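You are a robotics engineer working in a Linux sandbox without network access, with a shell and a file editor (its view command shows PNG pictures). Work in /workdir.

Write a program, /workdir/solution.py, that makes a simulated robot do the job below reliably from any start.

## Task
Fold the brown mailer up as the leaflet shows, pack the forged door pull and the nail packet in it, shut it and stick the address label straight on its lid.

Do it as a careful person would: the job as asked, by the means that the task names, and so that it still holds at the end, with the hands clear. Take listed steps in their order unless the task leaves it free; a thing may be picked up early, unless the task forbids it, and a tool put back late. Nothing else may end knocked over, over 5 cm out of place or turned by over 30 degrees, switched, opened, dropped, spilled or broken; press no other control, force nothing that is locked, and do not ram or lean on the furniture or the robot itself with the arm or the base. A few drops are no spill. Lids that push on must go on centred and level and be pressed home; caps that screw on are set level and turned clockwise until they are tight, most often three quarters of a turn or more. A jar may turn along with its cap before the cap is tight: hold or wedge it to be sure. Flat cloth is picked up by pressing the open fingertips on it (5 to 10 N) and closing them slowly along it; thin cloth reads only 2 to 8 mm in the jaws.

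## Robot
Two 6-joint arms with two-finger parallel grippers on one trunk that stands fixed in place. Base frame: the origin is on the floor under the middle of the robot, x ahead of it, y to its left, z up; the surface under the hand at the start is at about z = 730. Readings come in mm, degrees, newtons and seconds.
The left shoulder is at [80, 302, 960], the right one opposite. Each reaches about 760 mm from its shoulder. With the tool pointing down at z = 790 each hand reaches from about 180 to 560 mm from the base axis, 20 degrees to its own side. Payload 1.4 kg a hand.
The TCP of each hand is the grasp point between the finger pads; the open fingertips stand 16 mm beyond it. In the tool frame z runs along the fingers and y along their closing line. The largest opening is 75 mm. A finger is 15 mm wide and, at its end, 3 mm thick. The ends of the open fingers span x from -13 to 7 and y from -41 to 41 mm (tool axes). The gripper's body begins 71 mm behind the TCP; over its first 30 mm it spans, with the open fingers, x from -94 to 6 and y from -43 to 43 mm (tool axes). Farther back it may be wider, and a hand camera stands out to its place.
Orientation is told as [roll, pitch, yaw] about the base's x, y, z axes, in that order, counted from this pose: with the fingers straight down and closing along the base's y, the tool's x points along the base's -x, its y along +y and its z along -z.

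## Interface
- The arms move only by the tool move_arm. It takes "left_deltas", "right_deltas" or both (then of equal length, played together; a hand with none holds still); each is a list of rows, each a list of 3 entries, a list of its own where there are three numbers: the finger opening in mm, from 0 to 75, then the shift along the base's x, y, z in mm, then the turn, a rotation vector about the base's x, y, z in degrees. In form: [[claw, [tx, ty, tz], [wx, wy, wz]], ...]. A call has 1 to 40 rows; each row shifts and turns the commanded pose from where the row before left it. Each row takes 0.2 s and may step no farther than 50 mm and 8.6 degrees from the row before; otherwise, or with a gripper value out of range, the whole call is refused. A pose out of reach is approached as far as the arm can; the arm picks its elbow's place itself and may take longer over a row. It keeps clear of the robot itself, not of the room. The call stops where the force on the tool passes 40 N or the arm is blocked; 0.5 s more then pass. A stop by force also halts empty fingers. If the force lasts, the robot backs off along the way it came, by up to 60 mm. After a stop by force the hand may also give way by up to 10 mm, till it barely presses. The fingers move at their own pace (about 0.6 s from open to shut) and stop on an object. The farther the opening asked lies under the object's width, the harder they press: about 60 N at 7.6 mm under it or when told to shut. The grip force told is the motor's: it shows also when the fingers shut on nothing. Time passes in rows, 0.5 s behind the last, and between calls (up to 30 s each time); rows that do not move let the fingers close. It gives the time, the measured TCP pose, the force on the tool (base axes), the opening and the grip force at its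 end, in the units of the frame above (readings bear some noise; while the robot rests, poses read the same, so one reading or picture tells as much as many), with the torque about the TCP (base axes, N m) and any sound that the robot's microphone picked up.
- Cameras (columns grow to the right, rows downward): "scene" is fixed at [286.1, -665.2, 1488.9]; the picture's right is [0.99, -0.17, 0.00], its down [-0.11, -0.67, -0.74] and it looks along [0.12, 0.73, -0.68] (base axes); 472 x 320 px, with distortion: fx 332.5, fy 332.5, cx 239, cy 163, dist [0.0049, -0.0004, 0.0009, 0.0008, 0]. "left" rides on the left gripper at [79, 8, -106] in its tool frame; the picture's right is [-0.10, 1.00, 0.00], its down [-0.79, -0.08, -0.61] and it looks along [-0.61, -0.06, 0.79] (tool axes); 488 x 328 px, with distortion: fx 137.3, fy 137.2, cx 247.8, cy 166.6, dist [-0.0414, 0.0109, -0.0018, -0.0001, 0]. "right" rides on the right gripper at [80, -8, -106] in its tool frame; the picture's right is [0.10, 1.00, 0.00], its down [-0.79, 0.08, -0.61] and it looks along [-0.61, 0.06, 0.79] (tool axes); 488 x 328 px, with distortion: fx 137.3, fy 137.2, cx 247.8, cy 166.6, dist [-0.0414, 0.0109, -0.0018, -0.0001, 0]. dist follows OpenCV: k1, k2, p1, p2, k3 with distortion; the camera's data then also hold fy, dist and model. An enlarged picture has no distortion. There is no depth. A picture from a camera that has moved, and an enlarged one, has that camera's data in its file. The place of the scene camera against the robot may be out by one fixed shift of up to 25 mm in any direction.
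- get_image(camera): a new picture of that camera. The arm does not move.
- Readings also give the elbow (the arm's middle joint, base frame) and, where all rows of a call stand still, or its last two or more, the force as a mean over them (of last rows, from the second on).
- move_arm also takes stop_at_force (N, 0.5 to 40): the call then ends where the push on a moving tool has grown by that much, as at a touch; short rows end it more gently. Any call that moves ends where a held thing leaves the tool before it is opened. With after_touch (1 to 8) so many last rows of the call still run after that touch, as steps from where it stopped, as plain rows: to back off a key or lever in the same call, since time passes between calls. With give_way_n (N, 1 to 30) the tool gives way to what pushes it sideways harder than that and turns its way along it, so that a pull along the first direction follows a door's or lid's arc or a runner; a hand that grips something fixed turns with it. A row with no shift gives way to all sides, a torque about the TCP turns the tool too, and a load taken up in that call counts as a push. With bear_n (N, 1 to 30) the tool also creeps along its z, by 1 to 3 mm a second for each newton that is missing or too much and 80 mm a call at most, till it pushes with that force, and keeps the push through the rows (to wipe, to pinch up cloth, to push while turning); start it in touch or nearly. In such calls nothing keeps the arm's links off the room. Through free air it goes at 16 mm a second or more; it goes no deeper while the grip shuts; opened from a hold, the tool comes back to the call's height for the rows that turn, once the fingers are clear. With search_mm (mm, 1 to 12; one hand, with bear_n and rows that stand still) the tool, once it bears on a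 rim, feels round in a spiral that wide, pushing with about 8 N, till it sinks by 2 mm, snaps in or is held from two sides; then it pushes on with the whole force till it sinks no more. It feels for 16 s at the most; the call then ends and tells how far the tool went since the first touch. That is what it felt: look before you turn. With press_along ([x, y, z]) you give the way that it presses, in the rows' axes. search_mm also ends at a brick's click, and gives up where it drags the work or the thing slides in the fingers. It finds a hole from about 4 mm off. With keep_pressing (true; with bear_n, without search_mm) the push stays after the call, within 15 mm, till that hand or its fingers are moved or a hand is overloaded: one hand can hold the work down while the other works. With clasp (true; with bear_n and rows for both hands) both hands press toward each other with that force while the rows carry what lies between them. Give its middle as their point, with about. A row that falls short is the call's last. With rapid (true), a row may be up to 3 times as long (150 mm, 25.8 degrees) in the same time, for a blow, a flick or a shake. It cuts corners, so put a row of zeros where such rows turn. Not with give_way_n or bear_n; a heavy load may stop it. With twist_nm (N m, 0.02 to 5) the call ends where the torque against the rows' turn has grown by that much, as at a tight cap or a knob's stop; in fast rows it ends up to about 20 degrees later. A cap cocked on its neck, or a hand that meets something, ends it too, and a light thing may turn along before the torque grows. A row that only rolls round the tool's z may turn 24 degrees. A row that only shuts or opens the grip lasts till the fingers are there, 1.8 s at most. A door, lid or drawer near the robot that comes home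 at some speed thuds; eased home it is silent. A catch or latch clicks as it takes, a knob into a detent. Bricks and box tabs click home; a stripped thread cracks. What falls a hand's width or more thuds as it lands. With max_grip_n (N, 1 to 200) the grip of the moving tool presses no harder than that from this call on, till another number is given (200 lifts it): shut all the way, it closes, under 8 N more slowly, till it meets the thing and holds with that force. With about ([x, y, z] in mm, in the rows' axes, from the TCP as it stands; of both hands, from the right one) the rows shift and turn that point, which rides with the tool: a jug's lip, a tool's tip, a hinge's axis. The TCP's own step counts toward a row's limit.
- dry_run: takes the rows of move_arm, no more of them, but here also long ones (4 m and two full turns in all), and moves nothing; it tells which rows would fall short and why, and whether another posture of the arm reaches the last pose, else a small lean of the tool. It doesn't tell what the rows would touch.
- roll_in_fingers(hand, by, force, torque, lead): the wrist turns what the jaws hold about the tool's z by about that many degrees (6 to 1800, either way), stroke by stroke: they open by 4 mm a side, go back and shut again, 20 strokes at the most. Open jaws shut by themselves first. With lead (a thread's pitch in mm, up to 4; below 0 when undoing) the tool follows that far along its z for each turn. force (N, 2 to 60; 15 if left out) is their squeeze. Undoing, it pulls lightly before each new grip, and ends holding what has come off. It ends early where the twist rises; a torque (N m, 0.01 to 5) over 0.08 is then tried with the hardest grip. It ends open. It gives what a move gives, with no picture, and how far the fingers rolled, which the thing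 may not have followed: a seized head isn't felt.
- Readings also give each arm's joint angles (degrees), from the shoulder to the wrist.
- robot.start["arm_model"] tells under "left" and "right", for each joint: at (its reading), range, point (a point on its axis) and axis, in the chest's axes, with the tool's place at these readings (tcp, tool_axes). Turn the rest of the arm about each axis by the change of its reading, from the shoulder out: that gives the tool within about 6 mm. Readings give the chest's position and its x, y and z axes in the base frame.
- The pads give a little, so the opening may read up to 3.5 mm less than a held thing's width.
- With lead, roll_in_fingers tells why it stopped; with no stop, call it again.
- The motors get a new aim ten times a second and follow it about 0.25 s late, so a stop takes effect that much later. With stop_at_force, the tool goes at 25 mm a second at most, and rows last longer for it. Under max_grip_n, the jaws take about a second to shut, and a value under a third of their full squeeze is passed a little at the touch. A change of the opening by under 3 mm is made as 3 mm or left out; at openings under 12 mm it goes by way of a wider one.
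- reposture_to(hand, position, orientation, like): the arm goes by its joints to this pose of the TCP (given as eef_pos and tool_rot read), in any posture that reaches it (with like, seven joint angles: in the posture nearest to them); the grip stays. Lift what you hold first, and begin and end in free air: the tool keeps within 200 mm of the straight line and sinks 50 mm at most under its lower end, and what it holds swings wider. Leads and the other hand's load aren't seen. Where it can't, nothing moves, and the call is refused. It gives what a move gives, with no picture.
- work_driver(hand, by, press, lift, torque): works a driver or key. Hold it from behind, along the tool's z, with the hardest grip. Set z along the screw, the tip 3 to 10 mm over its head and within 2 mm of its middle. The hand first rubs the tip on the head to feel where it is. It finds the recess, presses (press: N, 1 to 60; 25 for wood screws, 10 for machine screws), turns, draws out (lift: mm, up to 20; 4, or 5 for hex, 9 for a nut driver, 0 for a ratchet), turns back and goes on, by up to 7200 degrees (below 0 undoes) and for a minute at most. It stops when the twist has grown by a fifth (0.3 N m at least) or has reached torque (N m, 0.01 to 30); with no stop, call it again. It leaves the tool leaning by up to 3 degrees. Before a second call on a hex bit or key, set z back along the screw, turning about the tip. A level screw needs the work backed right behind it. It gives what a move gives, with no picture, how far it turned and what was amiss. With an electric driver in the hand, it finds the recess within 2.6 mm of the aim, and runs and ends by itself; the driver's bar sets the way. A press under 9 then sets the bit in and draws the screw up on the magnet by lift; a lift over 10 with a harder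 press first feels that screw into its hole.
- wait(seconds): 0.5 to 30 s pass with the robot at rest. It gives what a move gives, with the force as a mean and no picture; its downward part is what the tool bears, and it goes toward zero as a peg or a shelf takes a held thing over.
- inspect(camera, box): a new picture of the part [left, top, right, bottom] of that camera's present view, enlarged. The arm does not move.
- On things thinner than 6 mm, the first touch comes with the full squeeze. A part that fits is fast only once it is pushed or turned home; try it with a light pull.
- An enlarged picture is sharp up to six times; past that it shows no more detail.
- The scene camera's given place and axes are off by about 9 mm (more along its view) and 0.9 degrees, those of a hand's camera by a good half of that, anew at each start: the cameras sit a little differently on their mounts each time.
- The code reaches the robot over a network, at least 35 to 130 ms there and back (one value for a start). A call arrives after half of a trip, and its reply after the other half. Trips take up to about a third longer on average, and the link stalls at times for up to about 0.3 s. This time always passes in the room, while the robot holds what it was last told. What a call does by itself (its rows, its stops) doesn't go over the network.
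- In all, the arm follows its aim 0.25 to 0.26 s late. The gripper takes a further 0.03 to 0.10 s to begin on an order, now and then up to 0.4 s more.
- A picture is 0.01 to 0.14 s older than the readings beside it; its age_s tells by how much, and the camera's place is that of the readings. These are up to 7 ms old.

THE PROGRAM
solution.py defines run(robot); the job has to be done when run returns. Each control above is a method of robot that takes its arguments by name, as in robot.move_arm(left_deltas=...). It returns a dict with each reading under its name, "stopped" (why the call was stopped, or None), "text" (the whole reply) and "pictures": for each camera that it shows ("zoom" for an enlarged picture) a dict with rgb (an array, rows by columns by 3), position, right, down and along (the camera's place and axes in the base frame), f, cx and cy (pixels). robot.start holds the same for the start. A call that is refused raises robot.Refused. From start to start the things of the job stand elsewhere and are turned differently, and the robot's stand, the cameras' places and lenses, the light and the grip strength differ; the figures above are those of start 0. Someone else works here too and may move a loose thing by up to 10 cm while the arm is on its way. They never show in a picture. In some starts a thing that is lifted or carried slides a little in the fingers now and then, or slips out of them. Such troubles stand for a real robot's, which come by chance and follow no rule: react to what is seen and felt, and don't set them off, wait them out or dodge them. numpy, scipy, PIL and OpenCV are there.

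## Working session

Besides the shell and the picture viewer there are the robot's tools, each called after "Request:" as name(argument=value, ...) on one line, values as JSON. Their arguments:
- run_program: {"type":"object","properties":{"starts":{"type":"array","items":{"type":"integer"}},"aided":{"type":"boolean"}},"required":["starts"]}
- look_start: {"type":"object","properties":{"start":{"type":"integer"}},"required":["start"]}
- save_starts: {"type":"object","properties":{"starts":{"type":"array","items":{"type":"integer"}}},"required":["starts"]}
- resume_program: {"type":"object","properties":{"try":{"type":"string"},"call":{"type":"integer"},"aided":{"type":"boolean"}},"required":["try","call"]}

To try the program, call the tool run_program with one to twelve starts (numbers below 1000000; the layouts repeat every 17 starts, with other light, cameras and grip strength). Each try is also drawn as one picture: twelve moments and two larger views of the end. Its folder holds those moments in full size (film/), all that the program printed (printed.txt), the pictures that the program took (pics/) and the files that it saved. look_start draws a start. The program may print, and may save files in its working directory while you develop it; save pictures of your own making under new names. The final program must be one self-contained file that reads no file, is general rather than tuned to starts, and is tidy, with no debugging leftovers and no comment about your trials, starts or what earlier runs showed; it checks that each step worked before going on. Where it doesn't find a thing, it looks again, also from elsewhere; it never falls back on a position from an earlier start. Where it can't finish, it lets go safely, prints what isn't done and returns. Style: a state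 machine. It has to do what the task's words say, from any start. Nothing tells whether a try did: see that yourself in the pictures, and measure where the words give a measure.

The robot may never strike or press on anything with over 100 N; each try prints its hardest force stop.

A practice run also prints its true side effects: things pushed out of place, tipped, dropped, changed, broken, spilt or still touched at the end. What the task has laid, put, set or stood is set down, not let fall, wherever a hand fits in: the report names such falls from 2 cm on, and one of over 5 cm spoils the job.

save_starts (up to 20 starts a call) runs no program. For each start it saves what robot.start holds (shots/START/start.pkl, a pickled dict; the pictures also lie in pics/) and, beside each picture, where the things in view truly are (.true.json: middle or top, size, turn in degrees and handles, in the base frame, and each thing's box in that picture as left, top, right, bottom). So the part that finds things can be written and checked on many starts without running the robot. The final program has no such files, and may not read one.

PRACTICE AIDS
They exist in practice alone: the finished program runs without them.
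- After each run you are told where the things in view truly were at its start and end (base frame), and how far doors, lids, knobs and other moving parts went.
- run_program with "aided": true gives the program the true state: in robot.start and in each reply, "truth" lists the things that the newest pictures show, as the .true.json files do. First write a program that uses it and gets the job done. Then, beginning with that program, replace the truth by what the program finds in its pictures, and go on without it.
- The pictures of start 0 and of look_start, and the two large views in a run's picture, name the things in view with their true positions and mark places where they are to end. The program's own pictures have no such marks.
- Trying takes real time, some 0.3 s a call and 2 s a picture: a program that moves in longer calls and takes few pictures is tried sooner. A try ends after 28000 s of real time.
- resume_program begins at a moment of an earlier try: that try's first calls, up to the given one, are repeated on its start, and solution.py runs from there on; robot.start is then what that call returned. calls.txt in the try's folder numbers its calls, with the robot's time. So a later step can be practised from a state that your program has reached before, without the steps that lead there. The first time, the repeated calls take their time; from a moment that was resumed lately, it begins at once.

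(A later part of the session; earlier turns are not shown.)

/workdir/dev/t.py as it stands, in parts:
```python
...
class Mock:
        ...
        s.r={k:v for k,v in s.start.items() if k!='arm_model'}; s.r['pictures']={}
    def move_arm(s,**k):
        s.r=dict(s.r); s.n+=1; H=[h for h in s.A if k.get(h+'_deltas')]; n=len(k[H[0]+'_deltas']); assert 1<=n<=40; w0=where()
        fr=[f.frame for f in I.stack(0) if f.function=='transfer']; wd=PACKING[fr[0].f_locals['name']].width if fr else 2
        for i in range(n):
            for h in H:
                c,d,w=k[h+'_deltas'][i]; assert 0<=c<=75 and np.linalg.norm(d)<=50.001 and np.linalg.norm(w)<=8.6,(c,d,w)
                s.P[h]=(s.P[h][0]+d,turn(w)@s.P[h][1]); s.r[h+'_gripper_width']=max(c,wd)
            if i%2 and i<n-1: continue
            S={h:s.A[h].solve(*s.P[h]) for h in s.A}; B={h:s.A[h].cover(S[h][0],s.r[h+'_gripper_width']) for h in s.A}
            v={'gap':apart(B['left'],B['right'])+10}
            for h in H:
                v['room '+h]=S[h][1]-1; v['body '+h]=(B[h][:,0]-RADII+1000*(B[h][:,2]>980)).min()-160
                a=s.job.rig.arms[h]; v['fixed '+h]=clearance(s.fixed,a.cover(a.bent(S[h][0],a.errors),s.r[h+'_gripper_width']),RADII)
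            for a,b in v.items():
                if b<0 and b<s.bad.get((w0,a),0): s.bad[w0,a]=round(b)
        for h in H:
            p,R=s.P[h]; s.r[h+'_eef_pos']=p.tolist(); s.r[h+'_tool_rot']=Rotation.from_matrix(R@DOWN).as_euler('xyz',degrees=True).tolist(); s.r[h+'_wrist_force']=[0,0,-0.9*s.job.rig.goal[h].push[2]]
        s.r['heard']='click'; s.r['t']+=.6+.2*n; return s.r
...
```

```bash
cd /workdir
f(){ sed 's/move_arm //; s/step:[0-9]*\///; s/ [0-9]*s / /; s/\[ */[/g; s/  */ /g; s/ $//' | tr '\n' ';'; echo; }; grep -B14 "TROUBLE curl" runs/077_start5/trace.txt | sed 's/ g[0-9.]*//g' | f; grep -B7 "held thing" runs/077_start5/trace.txt | head -8 | sed 's/rF.*g75.0//' | f; for s in 0 8 5; do grep "^==" runs/077_start$s/trace.txt | sed 's/== //; s/ cpu.*//' | f;  grep -c "carry" runs/077_start$s/trace.txt; grep -c "drag" runs/077_start$s/trace.txt; done; grep -A400 "== pack" runs/077_start0/trace.txt | grep "^#" | sed 's/ fe+.*i-[0-9]*//' | f | cut -c1-1500; grep "^#" runs/077_start0/trace.txt | tail -12 | sed 's/fe+[^w]*//; s/ o+[^w]*/ /; s/ o-.*//' | f
```

```text
86 curl_lid:290 lF[-3 0 2] rF[-1 -4 25];87 curl_lid:291 lF[0 1 2] rF[0 -4 25];88 curl_lid:291 lF[-6 1 6] rF[0 -5 24];89 curl_lid:291 lF[1 1 10] rF[0 -4 24];tip [-86.7 206. -2.4] [-42.1 72.5 -4.1] [-0. -0. -6.8] [-0. -0. -21.];90 curl_lid:294 lF[6 14 9] rF[-1 -4 25];91 curl_lid:295 lF[5 12 -4] rF[0 -4 25];92 curl_lid:296 lF[1 1 -4] rF[0 -4 24];tip [-66.4 139.3 66.3];93 curl_lid:298 lF[-8 0 -1] rF[0 -4 24];94 curl_lid:299 lF[-8 0 -1] rF[0 0 -3];95 watch:65/face:72 lF[-7 -1 -1] rF[5 4 0];96 watch:65/face:72 lF[7 0 0] rF[4 3 0];#99 watch (359,41,-2);TROUBLE curl_lid the lid has not lifted;
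540 views_of:189/face:72 lF[-10 0 0] g75.0;542 views_of:189/face:72 lF[-11 -2 -1] g75.0;544 transfer:214/retire:171 lF[-8 -1 0] g75.0;545 pack:472/transfer:230 lF[-12 0 1] g75.0;547 pack:472/transfer:235 lF[0 0 2] g40.0;548 pack:472/transfer:236 lF[-2 0 2] g40.0;549 pack:472/transfer:237 lF[-10 0 2] g9.0;550 pack:472/transfer:240 lF[-2 0 0] g0.0 stopped in row 6 (left hand): the held thing left the tool; the commanded pose is now the measured one;
survey @0;curl_lid @46;front_wall @123;raise_lid @176;back_wall @199;ears @253;side_wall @313;ears @366;side_wall @426;pack @479;pack @514;wing @537;wing @575;tuck @611;shut @652;done @704;
40
17
survey @0;curl_lid @46;front_wall @111;raise_lid @165;back_wall @187;ears @240;side_wall @314;ears @367;side_wall @427;pack @495;pack @530;wing @553;wing @591;tuck @627;shut @668;done @720;
56
23
survey @0;curl_lid @46;curl_lid @101;front_wall @129;raise_lid @180;back_wall @202;ears @258;side_wall @333;ears @386;side_wall @446;pack @499;pack @534;pack @552;pack @564;
32
16
#482 watch (441,97,-88) fr90 ba89 tu7;#496 watch (381,39,-90) fr90 ba89 tu7;#519 watch (381,39,-90) fr90 ba90 li-4 tu7;#542 watch (381,39,-90) fr90 ba90 li-4 tu7;#550 hold_box (381,39,-90) fr90 ba90 li-4 tu7;#561 wing (382,38,-91) fr90 ba90 li-4;#575 watch (382,38,-92) fr90 ba90 li-5;#578 watch (382,38,-92) fr90 ba90 li-5;#586 hold_box (383,36,-92) fr90 ba90 li-5;#597 wing (384,36,-92) fr90 ba90 li-3;#611 watch (384,35,-91) fr90 ba90;#614 watch (384,35,-91) fr90 ba90;#628 watch (417,82,-90) fr90 ba90;#636 hold_box (418,81,-90) fr91 ba90;#652 watch (418,81,-89) fr90 ba90 li-4 tu52;#655 watch (418,81,-89) fr90 ba90 li-4 tu52;#669 watch (379,42,-90) fr90 ba90 li-4 tu52;#678 shut (380,42,-90) fr90 ba92 li50 tu72;#688 shut (380,42,-90) fr90 ba92 li59 tu95;#694 shut (380,42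,-90) fr90 ba92 li61 tu101;#704 watch (379,41,-90) fr89 ba91 li91 tu88;
#597 wing (384,36,-92) fr90 ba90 li-3 w+68 w-96;#611 watch (384,35,-91) fr90 ba90 w+98 w-96;#614 watch (384,35,-91) fr90 ba90 w+98 w-96;#628 watch (417,82,-90) fr90 ba90 w+98 w-96;#636 hold_box (418,81,-90) fr91 ba90 w+98 w-96;#652 watch (418,81,-89) fr90 ba90 li-4 tu52 w+98 w-96;#655 watch (418,81,-89) fr90 ba90 li-4 tu52 w+98 w-96;#669 watch (379,42,-90) fr90 ba90 li-4 tu52 w+98 w-96;#678 shut (380,42,-90) fr90 ba92 li50 tu72 w+97 w-96;#688 shut (380,42,-90) fr90 ba92 li59 tu95 w+97 w-96;#694 shut (380,42,-90) fr90 ba92 li61 tu101 w+97 w-96;#704 watch (379,41,-90) fr89 ba91 li91 tu88 w+97 w-96;
```

```bash
cd /workdir && wc -l src/* && cat src/k_track.py && cat src/d_mailer.py
```

```text
  139 src/a_math.py
  118 src/b_arm.py
  191 src/c_rig.py
   91 src/d_mailer.py
   63 src/e_view.py
  149 src/f_fit.py
  165 src/g_eyes.py
  103 src/h_things.py
  152 src/i_poses.py
  124 src/j_plan.py
   17 src/k_track.py
  250 src/x_hands.py
  315 src/y_job.py
 1877 total


# ---------------------------------------------------------------- keeping track of the mailer

class Tracker:
    """The mailer's shape as it was last seen."""

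    def __init__(self, eyes):
        self.eyes, self.shape = eyes, eyes.flat()

    def look(self, expected, slide=8):
        views = [self.eyes.take(camera) for camera in (*HANDS, 'scene')]
        self.shape = self.estimate(views, expected, slide)
        return views

    def points(self):
        return placed(self.shape, FACE_PANEL, FACE)


# ---------------------------------------------------------------- the mailer

def both(*half):
    return vec(*half, *[(-x, y) for x, y in half[::-1]])


# In its own frame the blank lies flat, x along the long walls and y toward the lid. For each panel: the one
# that it hangs on, the way it points, how far out its hinge lies, and its outline.
Panel = namedtuple('Panel', 'parent way hinge outline')
CARD = 2.6
EAR = vec((85, 57.3), (131, 57.3), (134.7, 61), (134.7, 87), (110.5, 100.7), (85, 103))
PANELS = {
    'base': Panel(None, ZERO, 0, both((88.2, -54), (88.2, 54))),
    'front': Panel('base', vec(0, -1, 0), 54, both((0.1, -94.3), (7.6, -97.4), (10.7, -105), (85, -105), (85, -54))),
    'back': Panel('base', vec(0, 1, 0), 54, both((85, 54), (85, 105))),
    'lid': Panel('back', vec(0, 1, 0), 105, both((77.3, 105), (77.3, 209.5))),
    'tuck': Panel('lid', vec(0, 1, 0), 209.5,
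                  both((72.5, 209.5), (72.5, 233), (71, 241), (66.6, 247.4), (60, 251.8), (52.5, 253.3)))}
PANELS.update({
    name + mark: Panel(parent.replace('*', mark), vec(sign, 0, 0), hinge, vec(*outline) * [sign, 1])
    for sign, mark in ((1, '+'), (-1, '-')) for name, parent, hinge, outline in (
        ('front ear', 'front', 85, EAR * [1, -1]), ('back ear', 'back', 85, EAR),
        ('wing', 'lid', 77.3, [(77.3, 107.3), (85, 109), (97.5, 118), (108, 132), (118.7, 151), (118.7, 187.5),
                               (77.3, 201.5)]),
        ('outer', 'base', 88.2, [(88.2, -55.3), (139.4, -55.3), (139.4, 55.3), (88.2, 55.3)]),
        ('top', 'outer*', 139.4, [(139.4, -51.3), (146, -51), (146, 51), (139.4, 51.3)]),
        ('inner', 'top*', 146, [(146, -51), (195, -48), (195, 48), (146, 51)]))})
NAMES = list(PANELS)
# A shape is the mailer's x, y and yaw, and then the angle of each hinge.
AT = {name: index for index, name in enumerate(['x', 'y', 'yaw', *NAMES[1:]])}


def shape_of(**values):
    return vec(*[values.get(name, 0) for name in AT])


def frames(shape):
    """Axes and origins of all panels: they take points of the flat blank, z from the card's middle, into the room."""
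    R = [Rz(shape[..., 2])]
    t = [shape[..., :3] * [1, 1, 0] + (TABLE + CARD / 2) * UP]
    for name in NAMES[1:]:
        parent, way, hinge, _ = PANELS[name]
        k = NAMES.index(parent)
        R.append(R[k] @ about(np.cross(way, UP), shape[..., AT[name]]))
        t.append(t[k] + (R[k] - R[-1]) @ (hinge * way))
    return np.stack(R, -3), np.stack(t, -2)


def placed(shape, panels, points):
    R, t = frames(shape)
    return apply(R[..., panels, :, :], points) + t[..., panels, :]


def folded(panel, points, angles):
    """Where points of one panel lie in the mailer's frame at these hinge angles."""
    return placed(shape_of(**angles), NAMES.index(panel), np.asarray(points, float)) - TABLE * UP


def panel_at(points):
    """The panel that each point of the flat blank lies on, or -1."""
    cells = np.clip(np.rint(2 * points[..., :2]).astype(int) + 600, 0, 1199)
    return PLAN[cells[..., 1], cells[..., 0]]


def plan_of_panels():
    plan = np.full((1200, 1200), -1, np.int16)
    for index, panel in enumerate(PANELS.values()):
        cv2.fillPoly(plan, [np.rint(2 * panel.outline + 600).astype(np.int32)], index)
    return plan


def rim_of_panels(step):
    """Points along the panels' edges: their panel, their place, and the way out of the panel."""
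    rim = []
    for index, panel in enumerate(PANELS.values()):
        corners = np.c_[panel.outline, np.zeros(len(panel.outline))]
        for a, b in zip(corners, np.roll(corners, -1, 0)):
            count, out = int(norm(b - a) / step + 0.2), unit(np.cross(b - a, UP))
            out *= -1 if panel_at((a + b) / 2 + 1.5 * out) == index else 1
            rim += [(index, a + (b - a) * (k + 0.5) / count, out) for k in range(count)]
    return [np.array(column) for column in zip(*rim)]


PLAN = plan_of_panels()
RIM_PANEL, RIM, RIM_OUT = rim_of_panels(6)
RIM_NEXT = panel_at(RIM + 3 * RIM_OUT)
FACE = grid(span(200, 8), span(260, 8) + 3, [0])
FACE = FACE[panel_at(FACE) >= 0]
FACE_PANEL = panel_at(FACE)
```

```bash
cd /workdir && cat src/a_math.py && cat src/c_rig.py
```

```text
from collections import namedtuple

import cv2
import numpy as np
from scipy import ndimage
from scipy.spatial import cKDTree
from scipy.spatial.transform import Rotation

TABLE = 730.0
HANDS = ('left', 'right')
OTHER = {'left': 'right', 'right': 'left'}
SIDE = {'left': 1, 'right': -1}
UP = np.array([0.0, 0.0, 1.0])
DOWN = np.diag([-1.0, 1.0, -1.0])
ZERO = np.zeros(3)


class Trouble(Exception):
    """A step did not go as it should."""


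def vec(*values):
    return np.array(values, float)


def norm(v):
    return np.sqrt(dot(v, v))


def dot(a, b):
    return np.einsum('...i,...i->...', a, b)


def unit(v):
    return v / np.maximum(norm(v), 1e-9)[..., None]


def apply(R, v):
    return np.einsum('...ij,...j->...i', R, v)


def inverse(R):
    return np.swapaxes(R, -1, -2)


def sin(degrees):
    return np.sin(np.radians(degrees))


def cos(degrees):
    return np.cos(np.radians(degrees))


def tan(degrees):
    return np.tan(np.radians(degrees))


def wrap(degrees):
    return (degrees + 180.0) % 360.0 - 180.0


def azimuth(v):
    return np.degrees(np.arctan2(v[..., 1], v[..., 0]))


def grid(*axes):
    """Every combination of the values given, one to a row."""
    return np.stack(np.meshgrid(*axes, indexing='ij'), -1).reshape(-1, len(axes)).astype(float)


def span(reach, step):
    return step * np.arange(-(reach // step), reach // step + 1)


def about(axis, degrees):
    """Rotation matrices about one unit axis."""
    K = np.cross(np.eye(3), axis)
    degrees = np.asarray(degrees, float)[..., None, None]
    return np.eye(3) + sin(degrees) * K + (1 - cos(degrees)) * (K @ K)


def turn(rotvec):
    """Rotation matrices of rotation vectors in degrees."""
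    rotvec = np.asarray(rotvec, float)
    return Rotation.from_rotvec(rotvec.reshape(-1, 3), degrees=True).as_matrix().reshape(*rotvec.shape, 3)


def turn_of(R):
    """Rotation vectors, in degrees, of rotation matrices."""
    return Rotation.from_matrix(R.reshape(-1, 3, 3)).as_rotvec(degrees=True).reshape(R.shape[:-1])


def Rx(degrees):
    return about((1, 0, 0), degrees)


def Ry(degrees):
    return about((0, 1, 0), degrees)


def Rz(degrees):
    return about(UP, degrees)


class Goal(namedtuple('Goal', 'p R claw tip push')):
    """A pose for one hand: the tool point `tip` at p, with the tool's axes R, pushing with `push` newtons."""

    def shifted(self, shift):
        return self._replace(p=self.p + shift)

    def tcp(self):
        return self.p - self.R @ self.tip


class Place:
    """A frame on the table. With mirror = -1 its x axis is reversed, so one plan serves both sides."""

    def __init__(self, xy, yaw, mirror=1):
        self.xy, self.yaw, self.mirror = vec(*xy[:2]), wrap(yaw), mirror
        self.origin = vec(*self.xy, TABLE)
        self.axes = Rz(yaw) * [mirror, 1, 1]

    def world(self, points):
        return np.asarray(points, float) @ self.axes.T + self.origin

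    def local(self, points):
        return (np.asarray(points, float) - self.origin) @ self.axes

    def goal(self, at, lean=(0, 0), cam=0, claw=0, finger=(0, 0), push=ZERO):
        """Fingertips at `at`, the wrist leaning toward +x and +y by `lean` degrees, the camera side toward
        the azimuth `cam`. With `finger`, the tip of the finger on that side is placed, not the middle."""
        R = self.axes @ Rx(-lean[1]) @ Ry(lean[0]) @ Rz(cam - 180) @ DOWN * [1, self.mirror, 1]
        which = np.sign(np.round(R[:, 1] @ self.axes @ vec(*finger, 0), 6))
        return Goal(self.world(at), R, claw, vec(1, which * claw / 2, 16), self.axes @ vec(*push))

    def swung(self, goal, point, axis, degrees):
        """A goal turned about a line that is given in this frame."""
        R, pivot = about(self.axes @ vec(*axis), degrees * self.mirror), self.world(point)
        return goal._replace(p=pivot + R @ (goal.p - pivot), R=R @ goal.R, push=R @ goal.push)


# ---------------------------------------------------------------- moving

class Rig:
    """Both arms, moved by goals. `obstacles` holds the points that free moves keep clear of, and `cargo` those
    of what a hand carries, in its tool's frame."""

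    def __init__(self, robot):
        self.robot, self.state = robot, robot.start
        self.arms = {h: Arm(robot.start, h) for h in HANDS}
        self.command, self.aim, self.slack, self.droop = {}, {}, {}, dict.fromkeys(HANDS, np.zeros(6))
        for hand in HANDS:
            self.relax(hand)
        self.claw = {h: float(np.clip(round(self.width(h)), 0, 75)) for h in HANDS}
        self.goal = {h: Goal(*self.pose(h), self.claw[h], ZERO, ZERO) for h in HANDS}
        self.obstacles = cKDTree([ZERO])
        self.cargo = {h: np.zeros((0, 3)) for h in HANDS}
        self.bias = {h: ZERO for h in HANDS}
        self.clicks = 0

    def read(self, hand):
        angles = Rotation.from_euler('xyz', self.state[hand + '_tool_rot'], degrees=True)
        return vec(*self.state[hand + '_eef_pos']), angles.as_matrix() @ DOWN

    def joints(self, hand):
        return self.arms[hand].solve(*self.read(hand))[0]

    def pose(self, hand, load=ZERO):
        arm = self.arms[hand]
        return arm.truly(self.joints(hand), arm.errors, load)

    def tip(self, hand):
        p, R = self.pose(hand)
        return p + R @ self.goal[hand].tip

    def force(self, hand):
        return vec(*self.state[hand + '_wrist_force'])

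    def width(self, hand):
        return self.state[hand + '_gripper_width']

    def balls(self, hand):
        arm = self.arms[hand]
        return arm.cover(arm.bent(self.joints(hand), arm.errors), self.width(hand))

    def call(self, control, **arguments):
        self.state = getattr(self.robot, control)(**arguments)
        self.clicks += 'click' in self.state.get('heard', '')

    def relax(self, hand):
        """Goes on from where the arm is, as the robot does after a stop."""
        self.command[hand], self.aim[hand], self.slack[hand] = self.read(hand), self.joints(hand), np.zeros(6)

    def lead(self, hand, q):
        """The pose to command so that the joints come to rest at these angles, in spite of friction and droop."""
        self.slack[hand] = np.clip(self.slack[hand] + (q - self.aim[hand]) / LAG, -1, 1)
        self.aim[hand] = q
        return self.arms[hand].forward(q + LAG * self.slack[hand] - self.droop[hand])[:2]

    def play(self, paths, speed, spin, **options):
        """Plays a list of (joint angles, opening) for each hand named."""
        paths = {h: [(*self.lead(h, q), claw) for q, claw in path] for h, path in paths.items()}
        now, rows, poses = dict(self.command), {h: [] for h in paths}, {h: [] for h in paths}
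        for i in range(max(map(len, paths.values()))):
            ends = {h: path[min(i, len(path) - 1)] for h, path in paths.items()}
            steps = {h: (p - now[h][0], turn_of(R @ now[h][1].T)) for h, (p, R, _) in ends.items()}
            count = int(max(max(norm(d) / speed, norm(w) / spin) for d, w in steps.values())) + 1
            for h, (d, w) in steps.items():
                rows[h] += [[float(ends[h][2]), (d / count).tolist(), (w / count).tolist()]] * count
                poses[h] += [(now[h][0] + d * t, turn(w * t) @ now[h][1]) for t in np.arange(1, count + 1) / count]
                now[h] = ends[h][:2]
        for first in range(0, len(next(iter(rows.values()))), 40):
            part = slice(first, first + 40)
            self.call('move_arm', **{h + '_deltas': rows[h][part] for h in paths}, **options)
            for h in paths:
                self.command[h], self.claw[h] = poses[h][part][-1], rows[h][part][-1][0]
            short = [f'{key}: {self.state[key]}' for key in self.state if 'out of reach' in key]
            if self.state['stopped'] or short:
                for h in paths:
                    self.relax(h)
                raise Trouble(self.state['stopped'] or short[0])

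    def move(self, paths, speed=30, spin=7, **options):
        """Plays a list of goals for each hand named; speed and spin are mm and degrees a row."""
        readings = {h: [(self.arms[h].reading(g), g.claw) for g in path] for h, path in paths.items()}
        self.goal.update({h: path[-1] for h, path in paths.items()})
        self.play(readings, speed, spin, **options)

    def go(self, hand, *goals, **options):
        self.move({hand: list(goals)}, **options)

    def gaps(self, hand, q, claw):
        """What is left beyond the margins to the joints' limits, the things, the table, the trunk and the other arm."""
        arm, other = self.arms[hand], OTHER[hand]
        read, true = arm.cover(q, claw), arm.cover(arm.bent(q, arm.errors), claw)
        near = np.minimum(norm(true[:, :, None] - self.balls(other)),
                          norm(read[:, :, None] - self.arms[other].cover(self.joints(other), self.width(other))))
        gaps = [self.obstacles.query(true, distance_upper_bound=120)[0].clip(0, 120) - 20, true[..., 2] - TABLE - 20,
                np.maximum(read[..., 0] - 180, read[..., 2] - 970), norm((read - arm.shoulder)[..., :2]) - 70,
                (near - RADII).min(-1) - 15]
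        p, R = arm.truly(q, arm.errors)
        cargo = p[:, None] + np.r_[[ZERO], self.cargo[hand]] @ inverse(R)
        load = np.minimum(self.obstacles.query(cargo, distance_upper_bound=120)[0], cargo[..., 2] - TABLE).min(-1)
        return np.stack([arm.room(q) - 6, load - 15, *[(gap - RADII).min(-1) for gap in gaps]], -1)

    def route(self, hand, start, end, claw):
        """Joint angles between which straight moves are free. Margins are let off near a tight start or end."""
        ends = np.stack([start, end])
        least = self.gaps(hand, ends, claw) - 1.5

        def clear(q):
            away = norm(q[:, None] - ends)[..., None]
            return (self.gaps(hand, q, claw) >= np.minimum(0, (least + 0.4 * away).min(1))).all(-1)

        def free(a, b):
            return all(clear(np.linspace(a, b, int(abs(b - a).max() / step) + 2)).all() for step in (12, 1.5))

        if free(start, end):
            return [start, end]
        chance = np.random.default_rng(0)
        for spread in (1, 2):
            along = chance.uniform(-0.3, 1.3, (500, 1)).clip(0, 1)
            vias = start + along * (end - start) + spread * chance.random((500, 1)) * chance.normal(0, 20, (500, 6))
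            vias = vias[clear(vias)]
            reached = [], []
            for via in vias[np.argsort(norm(vias - start) + norm(vias - end))]:
                first, last = free(start, via), free(via, end)
                if first and last:
                    return [start, via, end]
                if first or last:
                    for other in sorted(reached[int(first)], key=lambda q: norm(q - via))[:2]:
                        if free(via, other):
                            return [start, via, other, end] if first else [start, other, via, end]
                    reached[int(last)].append(via)
        raise Trouble(f'no free way for the {hand} hand')

    def travel(self, hand, goal):
        """Goes to a goal by a way that keeps clear of everything."""
        arm = self.arms[hand]
        end = arm.reading(goal)
        if arm.room(end) < 0:
            raise Trouble(f'a pose is out of the {hand} hand\'s reach')
        claw = max(goal.claw, self.width(hand))
        if self.gaps(hand, end[None], claw)[0, -1] < -30:
            raise Trouble(f'the {OTHER[hand]} arm is in the way')
        corners = self.route(hand, self.joints(hand), end, claw)
        path = []
        for a, b in zip(corners, corners[1:]):
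            q = np.linspace(a, b, 120)
            p, R = arm.forward(q)[:2]
            rows = np.maximum(norm(np.diff(p, axis=0)) / 40, norm(turn_of(R[1:] @ inverse(R[:-1]))) / 7).cumsum()
            marks = np.searchsorted(rows, np.linspace(0, rows[-1], int(rows[-1]) + 2)[1:] - 1e-9) + 1
            path += [(q[k], goal.claw) for k in [*marks, marks[-1]]]
        self.goal[hand] = goal
        self.play({hand: path + path[-1:] * 2}, 49, 8.5)
        self.droop[hand] = np.clip(self.droop[hand] + self.joints(hand) - end, -3, 3)

    def follow(self, hand, path, speed=6, limit=18, every=2, again=0, pause=0, onward=False):
        """Plays a path against a load: after every few goals, the aim is moved by what the tip still lacks.
        A path that goes onward from the last one keeps what that had gathered."""
        bias = self.bias[hand] if onward else ZERO
        for first in [*range(0, len(path), every), *[len(path)] * again]:
            part = path[first:first + every] or path[-1:]
            self.go(hand, *[goal.shifted(bias) for goal in part], speed=speed)
            if pause:
                self.wait(pause)
            self.bias[hand] = bias
            bias = bias + 0.75 * (part[-1].p - self.tip(hand))
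            bias = bias * min(1, limit / max(norm(bias), 1e-6))

    def press(self, goals, force):
        """Sets hands down at their goals till they bear on what is there with about this force."""
        self.move({h: [goal.shifted(9 * UP)] for h, goal in goals.items()}, speed=15)
        free, push = {h: np.clip(self.force(h)[2], -3, 4) for h in goals}, dict.fromkeys(goals, 0.4 * force)
        while max(push.values()) < force + 36:
            self.move({h: [goal._replace(push=-push[h] * UP)] for h, goal in goals.items()}, speed=4)
            lack = {h: force + free[h] - self.force(h)[2] for h in goals}
            if max(lack.values()) < 2.5:
                return
            push = {h: push[h] + 0.75 * lack[h] for h in goals}
        raise Trouble('no surface under the fingers')

    def grip(self, hand, claw):
        self.goal[hand] = self.goal[hand]._replace(claw=claw)
        self.claw[hand] = claw
        self.call('move_arm', **{hand + '_deltas': [[float(claw), [0, 0, 0], [0, 0, 0]]] * 2})
        return self.width(hand)

    def wait(self, seconds):
        self.call('wait', seconds=seconds)
```

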